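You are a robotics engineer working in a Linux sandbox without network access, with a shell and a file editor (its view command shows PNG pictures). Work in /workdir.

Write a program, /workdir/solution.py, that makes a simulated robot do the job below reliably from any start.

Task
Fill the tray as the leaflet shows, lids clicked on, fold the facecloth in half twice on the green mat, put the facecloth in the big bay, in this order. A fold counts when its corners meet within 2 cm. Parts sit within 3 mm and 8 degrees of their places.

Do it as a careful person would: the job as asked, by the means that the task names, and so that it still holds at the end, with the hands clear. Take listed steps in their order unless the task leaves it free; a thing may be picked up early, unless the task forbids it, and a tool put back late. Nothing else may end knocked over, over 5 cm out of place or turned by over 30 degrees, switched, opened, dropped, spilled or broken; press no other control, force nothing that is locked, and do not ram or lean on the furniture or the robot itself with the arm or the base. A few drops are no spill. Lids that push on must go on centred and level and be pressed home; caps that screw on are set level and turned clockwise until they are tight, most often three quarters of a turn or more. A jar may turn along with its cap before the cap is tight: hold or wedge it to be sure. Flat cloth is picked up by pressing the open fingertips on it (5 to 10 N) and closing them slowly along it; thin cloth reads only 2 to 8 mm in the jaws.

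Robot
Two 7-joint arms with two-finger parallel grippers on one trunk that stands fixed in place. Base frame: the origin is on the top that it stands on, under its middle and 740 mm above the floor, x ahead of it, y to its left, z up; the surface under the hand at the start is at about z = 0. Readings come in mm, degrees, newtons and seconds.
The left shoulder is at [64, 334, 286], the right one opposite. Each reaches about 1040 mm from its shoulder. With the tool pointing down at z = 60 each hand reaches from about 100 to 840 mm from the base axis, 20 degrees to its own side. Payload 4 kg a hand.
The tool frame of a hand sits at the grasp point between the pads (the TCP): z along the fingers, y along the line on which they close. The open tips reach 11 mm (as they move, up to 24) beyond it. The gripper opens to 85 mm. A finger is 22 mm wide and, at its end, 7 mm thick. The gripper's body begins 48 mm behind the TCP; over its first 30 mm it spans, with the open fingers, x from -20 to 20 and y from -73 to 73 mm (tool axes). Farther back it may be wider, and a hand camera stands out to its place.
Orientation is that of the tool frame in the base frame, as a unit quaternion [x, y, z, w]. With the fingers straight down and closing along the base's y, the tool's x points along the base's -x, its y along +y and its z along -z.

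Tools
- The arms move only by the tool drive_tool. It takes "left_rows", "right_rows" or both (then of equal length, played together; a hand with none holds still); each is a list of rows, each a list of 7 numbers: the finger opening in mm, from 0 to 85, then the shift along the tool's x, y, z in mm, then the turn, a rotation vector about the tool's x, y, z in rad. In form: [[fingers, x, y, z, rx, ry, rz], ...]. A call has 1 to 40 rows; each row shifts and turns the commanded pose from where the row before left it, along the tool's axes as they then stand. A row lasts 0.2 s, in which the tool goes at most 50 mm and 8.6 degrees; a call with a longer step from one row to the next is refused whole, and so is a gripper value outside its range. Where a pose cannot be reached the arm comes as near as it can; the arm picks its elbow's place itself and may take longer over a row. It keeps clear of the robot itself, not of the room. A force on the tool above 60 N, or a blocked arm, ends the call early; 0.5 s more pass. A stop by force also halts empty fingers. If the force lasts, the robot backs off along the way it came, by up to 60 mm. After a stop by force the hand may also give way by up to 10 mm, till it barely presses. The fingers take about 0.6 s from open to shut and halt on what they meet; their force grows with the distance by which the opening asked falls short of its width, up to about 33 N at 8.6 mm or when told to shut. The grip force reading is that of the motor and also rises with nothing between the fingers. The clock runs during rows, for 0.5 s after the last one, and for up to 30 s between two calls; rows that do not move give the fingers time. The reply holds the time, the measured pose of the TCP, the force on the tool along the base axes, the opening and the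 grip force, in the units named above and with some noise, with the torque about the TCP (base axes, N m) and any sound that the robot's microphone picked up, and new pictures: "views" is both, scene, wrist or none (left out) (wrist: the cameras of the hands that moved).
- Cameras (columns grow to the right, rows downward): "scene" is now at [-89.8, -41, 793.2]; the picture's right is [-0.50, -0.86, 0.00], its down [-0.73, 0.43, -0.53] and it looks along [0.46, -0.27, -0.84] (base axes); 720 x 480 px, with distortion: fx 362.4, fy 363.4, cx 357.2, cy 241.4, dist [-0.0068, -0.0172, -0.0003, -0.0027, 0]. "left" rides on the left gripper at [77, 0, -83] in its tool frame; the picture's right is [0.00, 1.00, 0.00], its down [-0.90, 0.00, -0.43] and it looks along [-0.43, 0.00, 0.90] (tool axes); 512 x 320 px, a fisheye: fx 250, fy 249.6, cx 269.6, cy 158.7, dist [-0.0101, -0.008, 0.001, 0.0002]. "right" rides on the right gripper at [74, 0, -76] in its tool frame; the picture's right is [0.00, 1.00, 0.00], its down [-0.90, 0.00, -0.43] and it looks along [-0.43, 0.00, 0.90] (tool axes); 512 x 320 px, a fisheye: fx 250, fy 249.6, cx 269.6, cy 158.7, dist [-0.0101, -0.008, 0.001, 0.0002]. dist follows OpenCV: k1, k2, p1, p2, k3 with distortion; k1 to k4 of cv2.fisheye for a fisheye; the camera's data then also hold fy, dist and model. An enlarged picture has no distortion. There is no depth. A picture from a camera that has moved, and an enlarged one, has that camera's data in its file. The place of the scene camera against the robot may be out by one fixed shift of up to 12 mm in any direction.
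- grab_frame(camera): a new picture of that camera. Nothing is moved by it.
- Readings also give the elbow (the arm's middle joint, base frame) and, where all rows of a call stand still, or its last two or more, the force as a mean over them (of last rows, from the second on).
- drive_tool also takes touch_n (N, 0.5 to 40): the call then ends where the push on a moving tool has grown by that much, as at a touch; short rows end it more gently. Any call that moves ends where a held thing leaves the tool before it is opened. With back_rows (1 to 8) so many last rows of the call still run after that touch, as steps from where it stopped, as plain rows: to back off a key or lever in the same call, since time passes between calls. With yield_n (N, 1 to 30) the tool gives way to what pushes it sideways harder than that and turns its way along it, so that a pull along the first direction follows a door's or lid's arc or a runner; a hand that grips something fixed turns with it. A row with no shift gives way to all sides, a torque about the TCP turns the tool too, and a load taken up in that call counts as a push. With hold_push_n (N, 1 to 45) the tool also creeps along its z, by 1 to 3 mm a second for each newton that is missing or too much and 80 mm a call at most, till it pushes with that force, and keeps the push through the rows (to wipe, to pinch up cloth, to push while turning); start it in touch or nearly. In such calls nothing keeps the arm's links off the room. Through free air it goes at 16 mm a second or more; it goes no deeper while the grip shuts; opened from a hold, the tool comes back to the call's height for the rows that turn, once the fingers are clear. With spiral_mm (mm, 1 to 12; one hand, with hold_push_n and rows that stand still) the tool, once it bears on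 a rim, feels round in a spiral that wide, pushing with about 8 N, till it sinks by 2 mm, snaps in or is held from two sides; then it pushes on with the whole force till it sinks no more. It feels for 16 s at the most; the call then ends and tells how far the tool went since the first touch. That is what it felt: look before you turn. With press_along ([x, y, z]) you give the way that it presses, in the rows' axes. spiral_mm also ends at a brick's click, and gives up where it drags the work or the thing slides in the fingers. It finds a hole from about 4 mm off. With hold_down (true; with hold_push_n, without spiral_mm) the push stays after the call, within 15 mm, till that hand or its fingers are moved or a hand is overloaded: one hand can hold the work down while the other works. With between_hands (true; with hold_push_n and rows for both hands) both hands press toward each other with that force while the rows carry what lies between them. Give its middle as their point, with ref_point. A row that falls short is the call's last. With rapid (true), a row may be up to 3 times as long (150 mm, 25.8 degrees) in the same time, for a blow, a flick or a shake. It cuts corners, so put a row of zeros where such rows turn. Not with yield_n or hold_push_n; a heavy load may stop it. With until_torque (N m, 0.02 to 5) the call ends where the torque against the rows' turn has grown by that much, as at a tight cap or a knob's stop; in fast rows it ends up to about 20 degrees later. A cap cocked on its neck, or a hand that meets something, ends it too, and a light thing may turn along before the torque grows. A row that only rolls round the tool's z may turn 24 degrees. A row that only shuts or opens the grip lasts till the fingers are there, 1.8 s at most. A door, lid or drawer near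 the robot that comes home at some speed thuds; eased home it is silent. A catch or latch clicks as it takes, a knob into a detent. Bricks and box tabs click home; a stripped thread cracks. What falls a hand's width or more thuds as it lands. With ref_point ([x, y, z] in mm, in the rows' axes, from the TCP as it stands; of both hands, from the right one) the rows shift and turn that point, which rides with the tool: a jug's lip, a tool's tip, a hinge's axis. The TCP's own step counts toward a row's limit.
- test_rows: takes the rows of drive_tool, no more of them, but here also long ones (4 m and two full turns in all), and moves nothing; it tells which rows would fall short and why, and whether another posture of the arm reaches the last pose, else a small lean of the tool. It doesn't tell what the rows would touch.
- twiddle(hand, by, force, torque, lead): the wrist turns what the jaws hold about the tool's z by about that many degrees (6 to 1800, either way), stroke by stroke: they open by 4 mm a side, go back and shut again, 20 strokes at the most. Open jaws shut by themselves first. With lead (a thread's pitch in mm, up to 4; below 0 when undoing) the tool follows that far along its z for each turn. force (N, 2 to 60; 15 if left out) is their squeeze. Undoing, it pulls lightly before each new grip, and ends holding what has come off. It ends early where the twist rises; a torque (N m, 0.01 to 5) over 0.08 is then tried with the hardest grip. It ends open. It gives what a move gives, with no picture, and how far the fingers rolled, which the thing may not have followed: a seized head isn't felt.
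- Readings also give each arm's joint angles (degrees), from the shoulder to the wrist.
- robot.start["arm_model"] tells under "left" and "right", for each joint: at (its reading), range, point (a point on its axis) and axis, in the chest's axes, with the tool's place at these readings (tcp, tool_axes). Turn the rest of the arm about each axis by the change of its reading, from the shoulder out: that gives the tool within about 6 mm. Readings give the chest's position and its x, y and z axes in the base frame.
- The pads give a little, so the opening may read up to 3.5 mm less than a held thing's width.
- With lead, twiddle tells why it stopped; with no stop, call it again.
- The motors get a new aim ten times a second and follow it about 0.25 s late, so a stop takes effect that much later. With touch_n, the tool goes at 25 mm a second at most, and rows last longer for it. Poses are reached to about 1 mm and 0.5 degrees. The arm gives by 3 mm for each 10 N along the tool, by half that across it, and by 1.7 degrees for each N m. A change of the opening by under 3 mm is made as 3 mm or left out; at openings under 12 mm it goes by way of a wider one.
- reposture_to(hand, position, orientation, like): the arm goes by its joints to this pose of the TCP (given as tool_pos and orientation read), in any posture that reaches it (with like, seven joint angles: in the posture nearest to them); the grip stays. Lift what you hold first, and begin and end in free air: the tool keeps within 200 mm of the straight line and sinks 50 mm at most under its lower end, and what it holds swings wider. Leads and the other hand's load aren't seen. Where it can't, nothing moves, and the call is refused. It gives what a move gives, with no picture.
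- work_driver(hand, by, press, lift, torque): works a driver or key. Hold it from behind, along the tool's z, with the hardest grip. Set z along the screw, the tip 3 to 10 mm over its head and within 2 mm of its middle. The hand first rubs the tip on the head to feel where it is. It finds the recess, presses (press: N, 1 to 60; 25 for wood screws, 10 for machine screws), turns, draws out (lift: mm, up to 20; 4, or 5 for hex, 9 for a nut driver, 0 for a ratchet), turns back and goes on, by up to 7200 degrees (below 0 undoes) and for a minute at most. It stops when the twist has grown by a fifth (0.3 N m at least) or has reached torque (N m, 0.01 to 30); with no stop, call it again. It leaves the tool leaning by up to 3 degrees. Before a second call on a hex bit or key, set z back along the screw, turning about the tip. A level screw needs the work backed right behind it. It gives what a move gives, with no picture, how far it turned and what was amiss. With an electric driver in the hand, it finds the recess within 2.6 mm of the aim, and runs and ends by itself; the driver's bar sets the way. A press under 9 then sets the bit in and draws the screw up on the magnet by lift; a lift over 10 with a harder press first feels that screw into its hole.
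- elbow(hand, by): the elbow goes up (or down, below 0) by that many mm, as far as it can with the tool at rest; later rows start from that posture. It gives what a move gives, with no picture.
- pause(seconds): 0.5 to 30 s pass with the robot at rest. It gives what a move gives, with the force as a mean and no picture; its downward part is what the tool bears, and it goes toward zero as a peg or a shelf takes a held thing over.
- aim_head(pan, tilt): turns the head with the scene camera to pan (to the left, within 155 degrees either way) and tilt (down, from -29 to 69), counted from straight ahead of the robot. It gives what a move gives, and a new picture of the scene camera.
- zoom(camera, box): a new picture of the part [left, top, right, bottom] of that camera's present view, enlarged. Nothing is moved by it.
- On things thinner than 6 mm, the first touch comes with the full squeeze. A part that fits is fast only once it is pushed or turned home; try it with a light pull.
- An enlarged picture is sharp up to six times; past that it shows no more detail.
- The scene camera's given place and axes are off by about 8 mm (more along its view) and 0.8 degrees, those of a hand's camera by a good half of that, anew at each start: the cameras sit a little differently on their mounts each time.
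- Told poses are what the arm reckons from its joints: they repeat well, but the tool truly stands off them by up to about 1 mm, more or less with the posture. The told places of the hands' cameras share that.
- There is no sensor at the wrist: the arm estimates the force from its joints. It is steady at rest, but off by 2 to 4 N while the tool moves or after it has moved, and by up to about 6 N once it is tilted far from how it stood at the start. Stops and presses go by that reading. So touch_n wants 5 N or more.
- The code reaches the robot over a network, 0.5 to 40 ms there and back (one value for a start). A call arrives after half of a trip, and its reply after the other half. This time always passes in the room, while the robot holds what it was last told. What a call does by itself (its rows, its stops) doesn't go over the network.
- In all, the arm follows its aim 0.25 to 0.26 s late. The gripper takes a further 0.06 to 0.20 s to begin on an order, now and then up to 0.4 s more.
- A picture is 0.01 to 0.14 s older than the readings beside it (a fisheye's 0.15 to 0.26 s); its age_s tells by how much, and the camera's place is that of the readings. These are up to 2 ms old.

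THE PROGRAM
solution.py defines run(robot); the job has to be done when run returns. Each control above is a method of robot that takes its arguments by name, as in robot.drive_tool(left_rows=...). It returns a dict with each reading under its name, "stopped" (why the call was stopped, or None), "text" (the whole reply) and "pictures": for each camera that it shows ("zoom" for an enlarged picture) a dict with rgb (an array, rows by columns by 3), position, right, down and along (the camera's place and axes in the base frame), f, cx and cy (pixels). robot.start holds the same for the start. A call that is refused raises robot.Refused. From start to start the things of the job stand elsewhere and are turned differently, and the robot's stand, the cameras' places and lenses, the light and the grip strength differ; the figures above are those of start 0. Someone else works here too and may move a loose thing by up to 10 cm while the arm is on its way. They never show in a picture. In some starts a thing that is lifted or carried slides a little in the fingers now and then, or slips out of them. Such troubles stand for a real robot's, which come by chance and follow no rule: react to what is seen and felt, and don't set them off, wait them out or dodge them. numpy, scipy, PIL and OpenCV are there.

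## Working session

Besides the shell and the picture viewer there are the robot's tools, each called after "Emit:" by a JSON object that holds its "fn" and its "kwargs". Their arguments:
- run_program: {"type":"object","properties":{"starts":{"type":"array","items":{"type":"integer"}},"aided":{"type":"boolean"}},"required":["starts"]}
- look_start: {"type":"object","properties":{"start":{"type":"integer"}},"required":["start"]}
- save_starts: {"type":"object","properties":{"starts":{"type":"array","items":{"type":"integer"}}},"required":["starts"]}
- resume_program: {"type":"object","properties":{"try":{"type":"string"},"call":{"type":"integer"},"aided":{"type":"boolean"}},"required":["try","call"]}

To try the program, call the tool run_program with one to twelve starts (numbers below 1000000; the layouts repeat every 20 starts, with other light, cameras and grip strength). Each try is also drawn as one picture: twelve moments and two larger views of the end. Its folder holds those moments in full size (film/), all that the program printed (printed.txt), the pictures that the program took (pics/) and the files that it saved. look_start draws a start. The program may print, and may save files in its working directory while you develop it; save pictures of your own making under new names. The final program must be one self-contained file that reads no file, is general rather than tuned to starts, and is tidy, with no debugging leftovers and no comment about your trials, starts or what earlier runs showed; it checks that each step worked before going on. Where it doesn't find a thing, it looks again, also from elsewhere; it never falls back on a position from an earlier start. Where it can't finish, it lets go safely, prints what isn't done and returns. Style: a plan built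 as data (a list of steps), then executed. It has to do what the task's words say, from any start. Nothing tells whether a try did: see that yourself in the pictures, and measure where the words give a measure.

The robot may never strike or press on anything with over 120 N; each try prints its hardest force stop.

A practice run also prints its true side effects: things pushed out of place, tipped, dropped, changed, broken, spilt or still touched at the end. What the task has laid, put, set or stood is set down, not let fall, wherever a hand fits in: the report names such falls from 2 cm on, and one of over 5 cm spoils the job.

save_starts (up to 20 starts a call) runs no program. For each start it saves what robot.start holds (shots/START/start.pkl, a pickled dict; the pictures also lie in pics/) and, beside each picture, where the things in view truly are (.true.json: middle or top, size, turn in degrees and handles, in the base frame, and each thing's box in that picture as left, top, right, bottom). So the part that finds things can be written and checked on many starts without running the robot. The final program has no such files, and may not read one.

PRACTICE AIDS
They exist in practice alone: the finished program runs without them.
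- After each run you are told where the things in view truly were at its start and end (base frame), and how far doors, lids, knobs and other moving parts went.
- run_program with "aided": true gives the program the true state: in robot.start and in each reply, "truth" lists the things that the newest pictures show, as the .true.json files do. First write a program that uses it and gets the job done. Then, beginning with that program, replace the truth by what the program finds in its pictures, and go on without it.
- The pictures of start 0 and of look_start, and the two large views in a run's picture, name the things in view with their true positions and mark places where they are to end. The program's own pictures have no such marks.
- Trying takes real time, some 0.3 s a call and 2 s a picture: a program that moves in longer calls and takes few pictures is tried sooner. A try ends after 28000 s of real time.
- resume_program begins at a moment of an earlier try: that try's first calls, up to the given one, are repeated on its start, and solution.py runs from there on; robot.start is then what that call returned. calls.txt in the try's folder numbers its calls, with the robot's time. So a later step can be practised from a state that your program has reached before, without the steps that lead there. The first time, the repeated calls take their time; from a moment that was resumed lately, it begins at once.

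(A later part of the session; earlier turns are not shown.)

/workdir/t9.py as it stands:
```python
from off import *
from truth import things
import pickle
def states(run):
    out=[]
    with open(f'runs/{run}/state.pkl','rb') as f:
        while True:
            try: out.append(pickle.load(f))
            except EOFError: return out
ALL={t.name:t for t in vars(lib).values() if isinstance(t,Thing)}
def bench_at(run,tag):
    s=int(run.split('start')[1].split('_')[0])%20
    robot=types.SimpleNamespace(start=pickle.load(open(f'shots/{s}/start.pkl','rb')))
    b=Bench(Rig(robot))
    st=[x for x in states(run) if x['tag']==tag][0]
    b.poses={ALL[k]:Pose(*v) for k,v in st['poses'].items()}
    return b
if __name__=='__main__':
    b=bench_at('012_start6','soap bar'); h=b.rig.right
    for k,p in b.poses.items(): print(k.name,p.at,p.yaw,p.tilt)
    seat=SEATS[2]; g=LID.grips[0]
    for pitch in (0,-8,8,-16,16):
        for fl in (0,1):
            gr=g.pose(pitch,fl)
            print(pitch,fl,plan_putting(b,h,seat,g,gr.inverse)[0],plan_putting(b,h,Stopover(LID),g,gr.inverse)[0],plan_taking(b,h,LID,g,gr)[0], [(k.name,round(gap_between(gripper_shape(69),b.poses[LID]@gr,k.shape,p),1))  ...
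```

```bash
cd /workdir && ls && wc -l src/* dev/*.py
```

```text
__pycache__
build.py
cl.py
cl.sh
dev
dev0.py
ed.py
fitdims.py
g_cloth_old.py
lib.py
lint.py
m1.py
mock.py
mont.py
mounts.pkl
off.py
pics
runs
shots
solution.py
src
start0
t1.py
t10.py
t11.py
t12.py
t13.py
t14.py
t15.py
t16.py
t17.py
t18.py
t2.py
t3.py
t4.py
t5.py
t6.py
t7.py
t8.py
t9.py
truth.py
v
   108 src/a_base.py
   113 src/a_pictures.py
   183 src/b_robot.py
   258 src/c_shapes.py
   242 src/d_fit.py
   268 src/e_bench.py
   291 src/f_parts.py
   421 src/g_cloth.py
    84 dev/common.py
    23 dev/e1.py
    36 dev/e10.py
    57 dev/e11.py
    66 dev/e12.py
    55 dev/e13.py
    15 dev/e2.py
    25 dev/e3.py
    23 dev/e4.py
     9 dev/e5.py
    14 dev/e6.py
    13 dev/e7.py
    28 dev/e8.py
    50 dev/e9.py
  2382 total
```

```bash
cd /workdir && cat src/g_cloth.py
```

```text
# ---------------------------------------------------------------- seeing the cloth

PINK = (0.26, -0.04)
CLOTH_SIDE = 300.0


def largest_outline(mask):
    outlines = cv2.findContours(mask, cv2.RETR_EXTERNAL, cv2.CHAIN_APPROX_NONE)[0]
    return max(outlines, key=cv2.contourArea, default=np.zeros((1, 1, 2), np.int32))[:, 0]


def box_round(points):
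    """The smallest rectangle round these points: its pose, turned by 45 degrees at most, and its size."""
    (x, y), size, angle = cv2.minAreaRect(np.float32(points[:, :2]))
    return standing(x, y, 0, wrap(angle, 90)), np.array(size if abs(wrap(angle, 180)) < 45 else size[::-1])


@dataclass
class Tip:
    """A point that sticks out of the outline, the way inward, its likeness to a corner and its place on the outline."""
    at: np.ndarray
    inward: np.ndarray
    squareness: float
    mark: float


class Spread:
    """The cloth's outline as seen from above, in the mat's frame, on a map with a cell for each millimetre."""
    HALF = 450

    def __init__(self, bench, views, level=3.0):
        cells = np.stack(np.meshgrid(*[np.arange(-self.HALF, self.HALF)] * 2), -1)
        ground = bench.poses[MAT] @ np.insert(cells.astype(float), 2, level, -1)
        on_mat = np.all(np.abs(cells) < MAT.shape.size[:2] / 2 - 6, -1)
        pink, pale, shown = np.zeros((3, *on_mat.shape))
        for view in views:
            clear = open_pixels(view).copy()
            for shape, pose in (*view.other_hand, *((t.shape, bench.poses[t]) for t in (MAST, ARM_FOOT, LEAFLET))):
                clear &= ~silhouette(view, shape, pose, 2)
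            red, yellow, light = np.moveaxis(tint_map(view), 2, 0)
            layers = np.dstack([(red > PINK[0]) & (yellow < PINK[1] + 0.15 * red), (red > -0.1) & (light > -0.5), clear])
            seen = sample((layers & clear[..., None]).astype(np.float32), view.project(ground))
            pink, pale, shown = pink + seen[..., 0], pale + seen[..., 1], shown + seen[..., 2]
        pink = cv2.morphologyEx(np.uint8(pink > 0.55 * shown), cv2.MORPH_OPEN, disc(1))
        striped = (pale > 0.55 * shown) & on_mat & (cv2.dilate(pink, disc(14)) > 0)
        bridged = (cv2.morphologyEx(pink, cv2.MORPH_CLOSE, disc(16)) > 0) & ~on_mat
        mask = cv2.morphologyEx(np.uint8((pink > 0) | striped | bridged), cv2.MORPH_CLOSE, disc(3))
        outline = largest_outline(mask)
        self.area = cv2.contourArea(outline)
        self.outline = np.insert(outline.astype(float) - self.HALF, 2, 0, -1)
        self.sure = cv2.erode(np.uint8(shown > 0.9), disc(5))[outline[:, 1], outline[:, 0]] > 0
        smooth = ndimage.gaussian_filter1d(self.outline, 3, axis=0, mode="wrap")
        self.marks = np.linalg.norm(smooth - np.roll(smooth, 1, 0), axis=1).cumsum()

    def run_from(self, index, way, first=8, last=45):
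        """The straight line through a stretch of the outline: a point, its direction and the stretch's waviness."""
        points = self.outline[(index + way * np.arange(first, last)) % len(self.outline)]
        _, sizes, directions = np.linalg.svd(points - points.mean(0), full_matrices=False)
        return points.mean(0), directions[0] * np.sign(directions[0] @ (points[-1] - points[0])), sizes[1] / 6

    def tips(self):
        before, after = (unit(np.roll(self.outline, k, 0) - self.outline) for k in (22, -22))
        sharp = (1 + np.sum(before * after, 1)) * (np.cross(before, after)[:, 2] > 0) * self.sure
        sharp = ndimage.gaussian_filter1d(sharp, 2, mode="wrap")
        found = []
        for index in np.flatnonzero((sharp == ndimage.maximum_filter1d(sharp, 35, mode="wrap")) & (sharp > 0.15)):
            (p, one, wavy), (q, two, other_wavy) = (self.run_from(index, way) for way in (-1, 1))
            angle, at = np.degrees(np.arccos(np.clip(one @ two, -1, 1))), self.outline[index]
            crossing = p + one * np.linalg.lstsq(np.column_stack([one, -two]), q - p, rcond=None)[0][0]
            flaws = [(angle - 88) / 20, max(wavy, other_wavy) / 2, norm(crossing - at) / 7]
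            found.append(Tip(crossing if flaws[2] < 1 else at, unit(before[index] + after[index]),
                             float(np.exp(-0.5 * np.sum(np.square(flaws)))), self.marks[index]))
        return found

    def hem(self, side=1):
        """The two corners, left first, of a whole edge that lies bare on the far (1) or near (-1) side; or None."""
        best, pair = 0.2, None
        for first, second in itertools.permutations(self.tips, 2):
            span, length = second.at - first.at, (second.mark - first.mark) % self.marks[-1]
            square = min(first.inward @ toward(heading(span) - 45), second.inward @ toward(heading(span) - 135))
            if (abs(length - CLOTH_SIDE) < 40 and norm(span) > 0.85 * length and abs(heading(span * side)) < 55
                    and square > 0.82 and min(first.squareness, second.squareness) > best):
                best, pair = min(first.squareness, second.squareness), (first, second)[::side]
        return pair

    def trailing(self, way):
        """The tips, first those that lie farthest this way."""
        return sorted(self.tips, key=lambda tip: -tip.at @ toward(way) - 25 * tip.squareness)

    def beside(self, tip, distance):
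        """The two points of the outline at this distance from a tip, the far one first."""
        points = []
        for mark in np.array([tip.mark - distance, tip.mark + distance]) % self.marks[-1]:
            index = np.searchsorted(self.marks, mark)
            points.append(Tip(self.outline[index], toward(heading(self.run_from(index, 1, -20, 20)[1]) - 90), 0, mark))
        return sorted(points, key=lambda point: -point.at[1])

    def tip_near(self, point):
        return min(self.tips, key=lambda tip: norm(tip.at - point) - 40 * tip.squareness, default=None)

    def box(self):
        return box_round(self.outline)


def find_mat(bench):
    """Finds the mat as the largest green patch that has a mat's measures."""
    hand, tray = bench.rig.left, bench.poses[TRAY]
    for point in ([-330, 70, 390], [-300, 20, 450], [-400, 120, 450], [-280, 160, 450]):
        view = bench.look_from(hand, tray @ point, tray.yaw + 90)
        outline = largest_outline(cv2.morphologyEx(np.uint8(paint_map(view, "mat") > 0.3), cv2.MORPH_CLOSE, disc(2)))
        pose, size = box_round(tray.inverse @ view.on_level(outline, 0))
        log('mat', size, terr(bench.rig, MAT, tray @ pose))
        if np.abs(size - MAT.shape.size[:2]).max() < 25:
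            bench.poses[MAT] = tray @ pose
            return
    raise StepFailed("the green mat was not found")


def watch_cloth(bench, hand, level=3.0):
    """Looks down on the mat."""
    mat = bench.poses[MAT]
    hand.fingers = 85.0
    point = [-20 if hand is bench.rig.left else 80, 75, 390]
    spread = Spread(bench, [bench.look_from(hand, mat @ point, mat.yaw + 90)], level)
    log('  see', show_spread(bench, spread))
    return spread


# ---------------------------------------------------------------- handling the cloth

PINCH = 48.0
TO_TIPS = Pose((0, 0, 24))


def fingertips(bench, hand):
    return bench.poses[MAT].inverse @ (hand.pose @ TO_TIPS.at)


def facing_of(bench, hand):
    return wrap(split_axes(hand.pose.axes)[0] - bench.poses[MAT].yaw)


def arm_room(bench, hand, pose):
    """Above 0 where the arm reaches the pose and the hand is well clear of the right arm's foot."""
    room = hand.slack(pose) - 6
    for shape in (hand.wrist, gripper_shape(40)):
        if room > 0:
            room = min(room, gap_between(shape, pose, ARM_FOOT.shape, bench.poses[ARM_FOOT], 31) - 30)
    return room


def holding_pose(bench, hand, point, facing):
    """The most upright pose with the fingertips at this point of the mat's frame."""
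    mat = bench.poses[MAT]
    ways = hand.outward(mat @ point) + 180, bench.rig.right.outward(mat @ point)
    poses = [Pose(mat @ point, hand_axes(mat.yaw + facing, lean, way)) @ TO_TIPS.inverse
             for lean in range(0, 53, 4) for way in ways]
    room = functools.partial(arm_room, bench, hand)
    return next((pose for pose in poses if room(pose) > 0), None) or max(poses, key=room)


def pinching_pose(bench, hand, point, way, opening, slant=0):
    """The handiest pose with one fingertip at a point of the mat's frame and the other this way from it; or None."""
    mat = bench.poses[MAT]
    options = []
    for flip, lean in itertools.product((-90, 90), range(-32, 33, 4)):
        facing = mat.yaw + way + flip
        axes = turn(toward(mat.yaw + way - 90) * np.radians(slant)) @ hand_axes(facing, lean, facing)
        pose = Pose(mat @ (point + toward(way) * opening / 2), axes) @ TO_TIPS.inverse
        options.append((abs(lean) + 0.1 * abs(wrap(way + flip - 20)), pose))
    for _, pose in sorted(options, key=lambda option: option[0]):
        ends = [pose, pose.shifted(toward(mat.yaw + way) * opening / 2)]
        if all(arm_room(bench, hand, end) > 0 for end in ends) and all(
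                bench.hand_gap(hand, pose.raised(12), width, [MAT], 6) > 5 for width in (opening, opening / 2, 0)) and all(
                gap_between(shape, end, *other, 30) > 25
                for shape in (gripper_shape(40), hand.wrist) for end in ends for other in hand.other.bodies()):
            return pose
    return None


def pinch(bench, hand, point, ways, opening=PINCH, slant=0):
    """Presses the open fingertips on the cloth and draws the one at `point` to the other; None if out of reach."""
    for way in ways:
        pose = pinching_pose(bench, hand, point, way, opening, slant)
        if pose:
            break
    else:
        return None
    hand.fingers = opening
    hand.move(*plan_route(bench, hand, pose.raised(60), None), pose.raised(16))
    if norm(hand.pose.at - pose.raised(16).at) > 8:
        back_away(bench, hand)
        return None
    hand.move(pose.raised(-6), speed=SLOW, touch_n=6)
    log('  touch', fingertips(bench, hand)[2], hand.force[2])
    rows = round(opening / 4)
    step = toward(bench.poses[MAT].yaw + way) @ pose.axes * (opening - 4) / 2 / rows
    closing = [[width, *step, 0, 0, 0] for width in np.linspace(opening, 0, rows + 1)[1:]]
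    hand.fingers = 0.0
    bench.rig.drive({hand: [[opening] + [0] * 6] * 2 + closing + [[0] * 7] * 2},
                    hold_push_n=7, press_along=(-UP @ pose.axes).tolist())
    log('  pinch', hand.side, point[:2], 'way %.0f face %.0f lean %.0f' % (way, facing_of(bench, hand), 180 - pose.tilt), 'z %.1f' % fingertips(bench, hand)[2], 'w', hand.width, cloth_truth(bench))
    if not holds_cloth(hand):
        let_go(hand)
    return holds_cloth(hand)


def holds_cloth(hand):
    return hand.fingers == 0 and hand.width > 1.2


def let_go(*hands):
    """Opens the fingers only a little while they are low, so that they drag nothing."""
    rig = hands[0].rig
    rig.drive({hand: [[width] + [0] * 6 for width in (16, 24, 24)] for hand in hands})
    for height, opening in ((20, 24.0), (50, 60.0)):
        for hand in hands:
            hand.fingers = opening
        rig.move({hand: [hand.pose.raised(height)] for hand in hands}, CARRYING)


def back_away(bench, hand):
    """Draws a hand that the robot has halted near the other arm away from it."""
    hand.shift(toward(hand.other.outward(hand.pose.at)) * 50 + UP * 40, speed=STEADY)


def park(bench, hand):
    point = (355, 0, 240) if hand is bench.rig.right else (-250, 275, 260)
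    if norm(fingertips(bench, hand) - point) > 20:
        bench.travel(hand, holding_pose(bench, hand, point, 30), rest=0)


def lead(bench, ways, facings, speed=STEADY, **options):
    """Leads the fingertips of hands that hold the cloth through points of the mat's frame."""
    paths = {hand: [holding_pose(bench, hand, point, facing) for point in ways[hand]]
             for hand, facing in zip(ways, facings)}
    bench.rig.move(paths, speed, **options)
    log('  led', *[(h.width, int(norm(h.pose.at - paths[h][-1].at))) for h in ways], cloth_truth(bench))
    if not all(holds_cloth(hand) for hand in ways):
        raise Slipped


def side_by_side(rig, span, way, frame=standing(20, 0)):
    """The points for both hands to follow a way of (y, z) points across the mat, this far apart."""
    return {hand: frame @ [(side * span / 2, y, z) for y, z in way] for hand, side in ((rig.left, -1), (rig.right, 1))}


def hand_line(bench):
    return fingertips(bench, bench.rig.right) - fingertips(bench, bench.rig.left)


def far_limit(bench):
    """How far across the mat the cloth may lie without touching the leaflet."""
    foot = bench.poses[MAT].inverse @ bench.poses[LEAFLET] @ LEAFLET.shape.cloud
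    return float(foot[np.abs(foot[:, 0]) < 190, 1].min(initial=210)) - 5


def draw_out(bench, hand):
    """Lifts the cloth with one hand and lays it out so that its lowest corner trails; returns the way that it points."""
    if hand is bench.rig.left:
        lift, way = [(60, 90, 400), (225, 70, 425)], [(140, 85, 310), (-235, 215, 40)]
    else:
        lift, way = [(20, 100, 410), (-110, 150, 410)], [(110, 30, 235), (190, -10, 90)]
    lead(bench, {hand: [at_height(fingertips(bench, hand), 180), *lift]}, [20], FAST)
    lead(bench, {hand: way}, [20], 180)
    return heading(np.subtract(*way))


def hang_between(bench, span, facings, across, height):
    """Lifts the cloth with both hands till it hangs free at this place across the mat."""
    ways = side_by_side(bench.rig, span, [(0.5 * across + 45, 315), (across, 305), (across, height)])
    lead(bench, {hand: [at_height(fingertips(bench, hand), 150), *way] for hand, way in ways.items()}, facings, 170)


def lay_out(bench):
    """Draws the cloth taut between both hands and lays it toward the robot, so that its lowest corners trail."""
    rig, line, far = bench.rig, hand_line(bench), far_limit(bench)
    span = float(np.clip(norm(line) - 4, 170, 320))
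    facings = [np.clip(wrap(facing_of(bench, hand) - heading(line)), *limits)
               for hand, limits in ((rig.left, (-90, 90)), (rig.right, (-60, 30)))]
    if span < 215:
        facings[0] = np.copysign(90, facings[0])
    hang_between(bench, span, facings, far, 285)
    lead(bench, side_by_side(rig, 335, [(far, 285)]), facings, SLOW, touch_n=5)
    log('  lay', span, norm(hand_line(bench)), facings, rig.left.force, rig.right.force)
    span = max(norm(hand_line(bench)) - 16, 170)
    lead(bench, side_by_side(rig, span, [(far - 15, 270), (-10, 115)]), facings, 180)


def pinch_tip(bench, hand, tips):
    """Pinches the first of these tips that the hand reaches; tells whether it then holds the cloth."""
    for tip in tips:
        side = np.copysign(1, wrap(heading(fingertips(bench, hand.other) - tip.at) - heading(tip.inward)))
        caught = pinch(bench, hand, tip.at + tip.inward * 17, heading(tip.inward) + side * np.array([42, -42, 20, -20, 0]))
        if caught is not None:
            return caught
    return False


def take_corner(bench):
    """Gets one of the cloth's own corners into the right hand: the one that trails when the left draws it out."""
    left, right, way = bench.rig.left, bench.rig.right, 150
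    for _ in range(7):
        park(bench, right)
        if not pinch_tip(bench, left, watch_cloth(bench, left).trailing(way)):
            way += 80
            continue
        way = draw_out(bench, left)
        caught = any(pinch_tip(bench, right, watch_cloth(bench, right).trailing(way)[:1]) for _ in range(2))
        let_go(left)
        park(bench, left)
        if caught:
            return
    raise StepFailed("no corner of the facecloth could be caught")


def open_cloth(bench):
    """The right hand keeps a corner; the left takes an edge, then the corner that trails, till the far hem lies bare."""
    left, right = bench.rig.left, bench.rig.right
    take_corner(bench)
    way, by_edge = draw_out(bench, right), True
    for _ in range(4):
        spread = watch_cloth(bench, left)
        tips = spread.trailing(way)
        if not tips or spread.hem() and not by_edge:
            break
        if pinch_tip(bench, left, spread.beside(tips[0], 100) if by_edge else tips[:2]):
            lay_out(bench)
            let_go(left)
            way, by_edge = 70, False
    let_go(right)


def put_cloth_down(bench):
    """After a slip: lays out what one hand still holds."""
    for hand in sorted((bench.rig.left, bench.rig.right), key=holds_cloth):
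        if holds_cloth(hand):
            with contextlib.suppress(Slipped):
                draw_out(bench, hand)
        if hand.fingers == 0:
            let_go(hand)
        park(bench, hand)


def take_hem(bench, corners, inset, opening=44, slant=0):
    """Pinches a hem at both corners; tells whether both hands hold it."""
    for hand, corner, other in zip((bench.rig.left, bench.rig.right), corners, corners[::-1]):
        side = np.copysign(1, wrap(heading(corner.inward) - heading(other.at - corner.at)))
        way = heading(corner.inward) + side * 45
        point = corner.at + toward(way) * inset + toward(way - side * 90) * 16
        if not pinch(bench, hand, point, [way, way - side * 20], opening, slant):
            if holds_cloth(hand.other):
                let_go(hand.other)
            return False
    return True


def lay_away(bench):
    """Lays a held hem down on the far side, so that the other one lies bare on the near side."""
    rig, span, far = bench.rig, norm(hand_line(bench)) + 2, far_limit(bench) - 25
    hang_between(bench, span, (0, 0), -10, 264)
    lead(bench, side_by_side(rig, span, [(far, 257 - 0.7 * far), (far, 80)]), (0, 0), 180)
    let_go(rig.left, rig.right)


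def fold_hem_over(bench):
    """Lays half of the cloth down and brings the held corners onto the other two; tells whether it got there."""
    rig, hands = bench.rig, (bench.rig.left, bench.rig.right)
    span, far = norm(hand_line(bench)) + 2, min(far_limit(bench), 180)
    hang_between(bench, span, (0, 0), far, 277)
    flaps = true_flaps(bench)
    lead(bench, side_by_side(rig, span, [(-10, 128)]), (0, 0), 180)
    ends = []
    for hand, side in zip(hands, (-1, 1)):
        expected = np.array([20 + side * CLOTH_SIDE / 2, far - 15, 0])
        spread = Spread(bench, [hand.look(bench.poses[MAT] @ (expected - [side * 25, 25, 0]), 120)])
        ends.append(spread.tip_near(expected))
    log('  half', [end and end.at for end in ends])
    if not all(ends) or abs(norm(ends[1].at - ends[0].at) - CLOTH_SIDE) > 12 or min(e.at[1] for e in ends) < far - 60:
        lead(bench, side_by_side(rig, span, [(-15, 80)]), (0, 0))
        let_go(*hands)
        return False
    hem = standing(*(ends[0].at + ends[1].at) / 2, heading(ends[1].at - ends[0].at))
    lead(bench, side_by_side(rig, span, [(-130, 102), (-85, 62), (-62, 30)], hem), [hem.yaw] * 2, CARRYING)
    log('  over', *[h.look(bench.poses[MAT] @ hem @ [side * 135, -75, 0], 110).n for h, side in zip(hands, (-1, 1))], hem.at, hem.yaw)
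    lead(bench, {hand: hem @ [(side * span / 2, -flap - 4, 18)] for hand, side, flap in zip(hands, (-1, 1), flaps)}, [hem.yaw] * 2, CARRYING)
    let_go(*hands)
    return True


def lies_folded(spread, size):
    """Whether the outline is a full rectangle of about this size."""
    found = spread.box()[1]
    log('  box', spread.box()[0].at, spread.box()[0].yaw, found, spread.area / found.prod())
    return np.abs(found - size).max() < 25 and spread.area > 0.85 * found.prod()


def first_fold(bench):
    bare = 0
    for _ in range(14):
        park(bench, bench.rig.right)
        corners = bare and watch_cloth(bench, bench.rig.left).hem(bare)
        log('stage', bare if corners else 0, save(bench, 'stage'))
        try:
            if not corners or not take_hem(bench, corners, *((14,) if bare > 0 else NEAR)):
                open_cloth(bench)
                bare = 1
            elif bare > 0:
                lay_away(bench)
                bare = -1
            elif fold_hem_over(bench):
                return
            else:
                bare = 1
        except Slipped:
            put_cloth_down(bench)
            bare = 0
    raise StepFailed("the first fold did not come right")
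```

```bash
cd /workdir && cat dev/e13.py dev/common.py; cat t15.py cl.py
```

```text
NEAR=[(-3,46,2),(0,43,0),(-5,46,4)][START%3]; END2=[(-3,52,5),(11,50,0)][START//3%2]
CAP[0]=2700
def tc(bench):
    t=truth(bench.rig,'facecloth'); return bench.poses[MAT].inverse@np.array(t['own_corners'])
def true_flaps(bench):
    c=tc(bench); out=[]
    for h in (bench.rig.left,bench.rig.right):
        p=fingertips(bench,h); k=c[np.argmin(np.linalg.norm(c-p,axis=1))]; out.append(float(np.clip(29+p[2]-k[2],15,75)))
    log('  flaps',np.array(out)); return out
def look_over(bench,level,size):
    park(bench,bench.rig.right); spread=watch_cloth(bench,bench.rig.left,level); lies_folded(spread,size); snap(bench,bench.rig.left,spread.box()[0].at,size[0]/2+40); return spread
def settle1(bench,spread):
    rig=bench.rig; hands=L,R=rig.left,rig.right; box,size=spread.box()
    for h,side in zip(hands,(-1,1)): pinch(bench,h,box@[side*118,-size[1]/2-6,0],[box.yaw+90],40,8)
    span=norm(hand_line(bench))
    lead(bench,side_by_side(rig,span,[(-40,50),(20,115)],box),[box.yaw]*2,CARRYING)
    lead(bench,side_by_side(rig,span,[(-20,85),(-70,14)],box),[box.yaw]*2,CARRYING); let_go(*hands)
def fold2(bench,spread):
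    rig=bench.rig; hands=L,R=rig.left,rig.right
    box,size=spread.box(); park(bench,L)
    ends=[spread.tip_near(box@[s*size[0]/2,size[1]/2,0]).at for s in (-1,1)]
    hem=standing(*ends[0],heading(ends[1]-ends[0])); n=norm(ends[1]-ends[0]); log('strip',ends)
    pinch(bench,R,hem@[n-END2[0],-60,0],[hem.yaw+180],*END2[1:]); f=facing_of(bench,R); snap(bench,R,fingertips(bench,R),110)
    d=END2[0]-11
    lead(bench,{R:hem@[(n-80-d,-60,50),(n-110,-60,80-d),(150,-60,92-d),(105+d/2,-60,70-d/2),(70+d,-60,34)]},[f],CARRYING); snap(bench,R,hem@[70,-30,20],110)
    let_go(R)
def take_spine(bench,spread):
    R=bench.rig.right; box,size=spread.box(); park(bench,bench.rig.left)
    pinch(bench,R,box@[size[0]/2+8,0,0],[box.yaw+180],46,12); return box
def settle2(bench,spread):
    R=bench.rig.right; box=take_spine(bench,spread); f=facing_of(bench,R)
    lead(bench,{R:box@[(40,0,40),(20,0,80)]},[f],CARRYING)
    lead(bench,{R:box@[(70,0,50),(120,0,14)]},[f],CARRYING); let_go(R)
def stow(bench,spread):
    R=bench.rig.right; box=take_spine(bench,spread)
    bay=bench.poses[MAT].inverse@bench.poses[TRAY]@standing(0,63,8)
    lead(bench,{R:[box@(60,0,35),*(bay@[(-150,0,45),(-60,0,45),(40,0,42),(58,0,16)])]},[90],CARRYING)
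    let_go(R); R.shift(UP*90); log('stowed',cloth_truth(bench)); snap(bench,R,bay.at,130)
def rest(bench):
    def gap(): c=tc(bench)[:,:2]; return np.sort(np.linalg.norm(c-np.roll(c,1,0),axis=1))
    spread=look_over(bench,6,(300,150)); log('FOLD1',gap(),NCALL); save(bench,'fold1')
    if gap()[1]>22: settle1(bench,spread); spread=look_over(bench,6,(300,150)); log('SETTLE1',gap(),NCALL)
    fold2(bench,spread); spread=look_over(bench,10,(150,150)); log('FOLD2',gap(),NCALL)
    if gap()[3]>35: settle2(bench,spread); spread=look_over(bench,10,(150,150)); log('SETTLE2',gap(),NCALL)
    stow(bench,spread); log('STOWED',gap(),NCALL)
def run(robot):
    bench=begin(robot)
    def do(f,*a):
        TAG[0]=f.__name__; r=f(bench,*a); log(f.__name__,NCALL[0],bench.rig.readings['t'],time.time()-T0); save(bench,f.__name__); return r
    try:
        for f in (find_tray,find_leaflet,post_watcher): do(f)
        h=bench.rig.right; p=bench.poses[TRAY]@[30,0,264]; bench.travel(h,h.leaned(p,h.outward(p)))
        do(find_mat); do(first_fold); do(rest)
    except Exception: log(traceback.format_exc()[-400:])
    log('END',bench.rig.readings['t'],time.time()-T0)

# ---- dev only
import re,pickle,time,traceback
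np.set_printoptions(precision=1,suppress=True,linewidth=200)
def log(*a):
    with open('log.txt','a') as f: print(re.sub(r'(?<=\S) +',' ',' '.join(str(round(x,2) if isinstance(x,float) else x) for x in a)).replace('[ ','[').replace(' ]',']'),file=f)
def uv(u,v,z=0): return np.array([(u+v)*.70711,(v-u)*.70711,z])
def touv(p): p=np.asarray(p,float); return np.stack([(p[...,0]-p[...,1])*.70711,(p[...,0]+p[...,1])*.70711,p[...,2]],-1)
NCALL=[0]; CAP=[1e9]; T0=time.time()
_call=Rig.call
def _dcall(self,name,**a):
    NCALL[0]+=1
    if time.time()-T0>CAP[0]: raise TimeoutError
    r=_call(self,name,**a)
    if r['stopped'] and 'as much as was asked' not in r['stopped']: log('  STOP',NCALL[0],r['stopped'])
    for k in r:
        if k not in ('stopped','text','t','truth','pictures','chest position','chest axes','head pan, tilt') and not k.startswith(('left_','right_')) and 'joints allow' not in k and 'so far' not in k and 'stopped in' not in k and 'as much as was asked' not in str(r[k]) and name not in ('test_rows','zoom','grab_frame'): log('  #',NCALL[0],k,':',r[k])
    return r
Rig.call=_dcall
_look=Hand.look
def _dlook(self,*a,**k):
    v=_look(self,*a,**k); v.n=NCALL[0]
    with open('views.pkl','ab') as f:
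        pickle.dump(dict(n=v.n,side=self.side,f=v.f,middle=v.middle,told_eye=v.told_eye,told_axes=v.told_axes,mount=v.mount.copy(),table_tint=v.table_tint.copy(),tool=(v.tool.at,v.tool.axes),opening=v.opening,other=[(h.pose.at,h.pose.axes,h.width,h.camera.at) for h in (self.rig.left,self.rig.right) if h is not self][0],truth=self.rig.readings.get('truth'),args=a,tag=TAG[0]),f)
    return v
Hand.look=_dlook
TAG=['']
def truth(rig,n):
    for t in rig.readings.get('truth') or []:
        if t['name']==n: return t
def tcloth(rig,tag=''):
    t=truth(rig,'facecloth')
    if t: log('  cloth',tag,NCALL[0],rig.readings['t'],touv(t['own_corners']).round().astype(int).tolist(),t['lies_open'],t['top_z'],'w',rig.left.width,rig.right.width)
    return t and np.array(t['own_corners'])
import os
START=int(os.getcwd().split('start')[-1].split('_')[0]) if 'start' in os.getcwd() else -1
def off(a,b): return 'd%s r%s'%(a.at-b.at,np.degrees(Rotation.from_matrix(a.axes@b.axes.T).as_rotvec()))
def terr(rig,thing,pose):
    t=truth(rig,thing.name)
    if not t: return 'TRUE ?'
    return 'TRUE%s yaw %.0f tilt %s/%.0f'%(pose@thing.shape.middle-(t.get('centre') or t['top']),wrap(pose.yaw-t['yaw'],thing.period or 1e-3),t.get('tilt'),pose.tilt)
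def save(bench,tag):
    r=bench.rig
    with open('state.pkl','ab') as f: pickle.dump(dict(tag=tag,n=NCALL[0],carriers={a.name:b.name for a,b in bench.carriers.items()},t=r.readings['t'],poses={k.name:(p.at,p.axes) for k,p in bench.poses.items()},hands=[(h.mount,h.table_tint,h.fingers) for h in (r.left,r.right)]),f)
def cloth_truth(bench):
    t=truth(bench.rig,'facecloth')
    if not t: return 'n%d'%NCALL[0]
    c=bench.poses[MAT].inverse@np.array(t['own_corners']); D=np.linalg.norm(c-np.roll(c,-1,0),axis=1)
    g=' '.join('%s%d:%.0f'%(h.side[0],np.argmin(d),d.min()) for h in (bench.rig.left,bench.rig.right) if h.fingers==0 for d in [np.linalg.norm(c-fingertips(bench,h),axis=1)])
    return 'n%d T%s D%s open %s top %s %s'%(NCALL[0],str(c.round().astype(int).tolist()).replace(' ',''),D.round().astype(int),t['lies_open'],t['top_z'],g)
def show_spread(bench,s):
    return 'area %.2f '%(s.area/9e4)+' '.join('(%.0f,%.0f|%.1f)'%(*t.at[:2],t.squareness) for t in s.tips)+' '+cloth_truth(bench)

def begin(robot):
    """A bench for a fresh or a resumed try."""
    import base64,zlib,types
    if robot.start['t']<0.5:
        first=dict(robot.start); first['pictures']={k:{a:b for a,b in p.items() if a!='rgb'} for k,p in first['pictures'].items()}
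        pickle.dump(first,open('first.pkl','wb')); return Bench(Rig(robot))
    first,states=pickle.loads(zlib.decompress(base64.b64decode(SAVED)))[START]
    pickle.dump(first,open('first.pkl','wb'))
    for p in first['pictures'].values(): p['rgb']=np.random.randint(0,255,(320,512,3)).astype(np.uint8)
    rig=Rig(types.SimpleNamespace(start=first)); rig.robot=robot; rig.readings.update(robot.start); bench=Bench(rig)
    states=[s for s in states if s['t']<=robot.start['t']+.01]; st=states[-1]
    with open('state.pkl','ab') as f:
        for s in states: pickle.dump(s,f)
    ALL={t.name:t for t in globals().values() if isinstance(t,Thing)}
    bench.poses.update({ALL[k]:Pose(*v) for k,v in st['poses'].items()}); bench.carriers={ALL[a]:ALL[b] for a,b in st.get('carriers',{}).items()}
    for h,(m,t,f) in zip((rig.left,rig.right),st['hands']): h.mount[:]=m; h.table_tint[:]=t; h.fingers=0.0 if h.width<10 else min(h.width,85.0)
    log('RESUMED',st['tag'],st['t'],robot.start['t'],os.getcwd())
    return bench
def true_scene(bench):
    bench.poses[MAT]=standing(173,-251,0,-45); bench.poses[TRAY]=standing(400,-484,0,-45)

def peek(bench,point,radius,name=''):
    """scene zoom round a point of the mat's frame"""
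    rig=bench.rig; c=pickle.load(open('first.pkl','rb'))['pictures']['scene']
    L=(bench.poses[MAT]@point-c['position'])@camera_axes(c); m=L[:2]/L[2]*c['f']+[c['cx'],c['cy']]; h=max(c['f']*radius/L[2],20)
    m=np.clip(m,[1.5*h,h],[720-1.5*h,480-h])
    im=rig.call('zoom',camera='scene',box=[int(v) for v in (m[0]-1.5*h,m[1]-h,m[0]+1.5*h,m[1]+h)])['pictures']['zoom']['rgb']
    with open('views.pkl','ab') as f: pickle.dump(dict(side='scene'),f)
    cv2.imwrite('p%03d%s.png'%(NCALL[0],name),np.asarray(im,np.uint8)[:,:,::-1])
def snap(bench,hand,point,radius,name=''):
    v=hand.look(bench.poses[MAT]@point,radius); cv2.imwrite('p%03d%s.png'%(NCALL[0],name),v.rgb[:,:,::-1]); return v
from t9 import *
def ortho(b,v,s=None,level=3,box=(-260,260,-130,260),truth=True):
    a=np.stack(np.meshgrid(np.arange(box[0],box[1]),np.arange(box[3],box[2],-1)),-1).astype(float)
    im=sample(v.rgb,v.project(b.poses[MAT]@np.insert(a,2,level,-1)))[:,:,::-1].copy()
    px=lambda p:np.int32(np.stack([p[...,0]-box[0],box[3]-p[...,1]],-1))
    if s:
        for p in px(s.outline[::4]): cv2.circle(im,p.tolist(),0,(255,255,0))
        for t in s.tips: cv2.line(im,px(t.at).tolist(),px(t.at-t.inward*15).tolist(),(0,255,255)); cv2.putText(im,'%.1f'%t.squareness,px(t.at-t.inward*25).tolist(),0,.45,(0,255,255))
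    for t in (v.truth or []) if truth else []:
        if t['name']=='facecloth':
            for c in b.poses[MAT].inverse@np.array(t['own_corners']): cv2.circle(im,px(c).tolist(),5,(255,0,0),1)
    cv2.putText(im,str(v.n),(3,15),0,.5,(0,0,255),2)
    return im
def cbench(run):
    b=bench_at(run,'find_leaflet'); b.poses[MAT]=standing(173,-251,0,-45); return b
if __name__=='__main__':
    ims=[]
    for arg in sys.argv[2:]:
        run,*ns=arg.split(':'); b=cbench(run)
        for v in load(run):
            if (str(v.n) in ns[0].split(',')) if ns else v.tag in('first_fold','second_fold','stow_cloth'): ims.append(ortho(b,v,Spread(b,[v])))
    mont(ims,'v/m.png',int(sys.argv[1]),min(520,1560//int(sys.argv[1])))
"""very compact cloth log"""
import sys,re
for run in sys.argv[1:]:
    L=open(f'/workdir/runs/{run}/log.txt').read().split('\n'); out=[]
    i=max([k for k,l in enumerate(L) if l.startswith(('find_mat','RESUMED'))]+[0])
    for l in L[i+1:]:
        l=l.strip(); n=re.search(r' n(\d+)',l); g=' '.join(re.findall(r'\b[lr]\d:\d+',l)); o=re.search(r'open 0?([\d.]+)',l)
        if l.startswith('see'): out.append(f"\n see{n[1]} {o and o[1]}")
        elif l.startswith('pinch'): out.append('P%s w%s %s'%(l.split()[1][0].upper(),re.search(r' w ([\d.]+)',l)[1],''.join(re.findall(r'\b%s(\d:\d+)'%l.split()[1][0],l))))
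        elif l.startswith('led'):
            w=re.findall(r'\(([\d.]+), (\d+)\)',l); out.append('>'+''.join('LOST' if float(a)<1.3 else 'short'+b if int(b)>6 else '' for a,b in w))
        elif l.startswith('lay'): out.append('lay%.0f-%.0f'%tuple(map(float,l.split()[1:3])))
        elif l.startswith('STOP'): out.append('' if 'left the tool' in l else l[:60])
        elif l.startswith('#'): out.append('' if 'left the tool' in l or 'so far' in l or 'stopped in' in l else 'guard' if 'other arm' in l else re.sub('hand out of reach, approached as far as the arm can :','',l)[:90])
        elif l.startswith(('half','over','hung')): out.append(l.split()[0])
        elif l.startswith(('stage','flaps','FOLD','SETTLE','STOWED','first','second','stow','END')) or 'Error' in l or 'Failed' in l: out.append(l[:70].replace(' None',''))
    print('==',run,re.sub(r'\n see(\d+ \S+ [^\n]*)\n see',r'\n see\1 | see',' '.join(o for o in out if o)))
```

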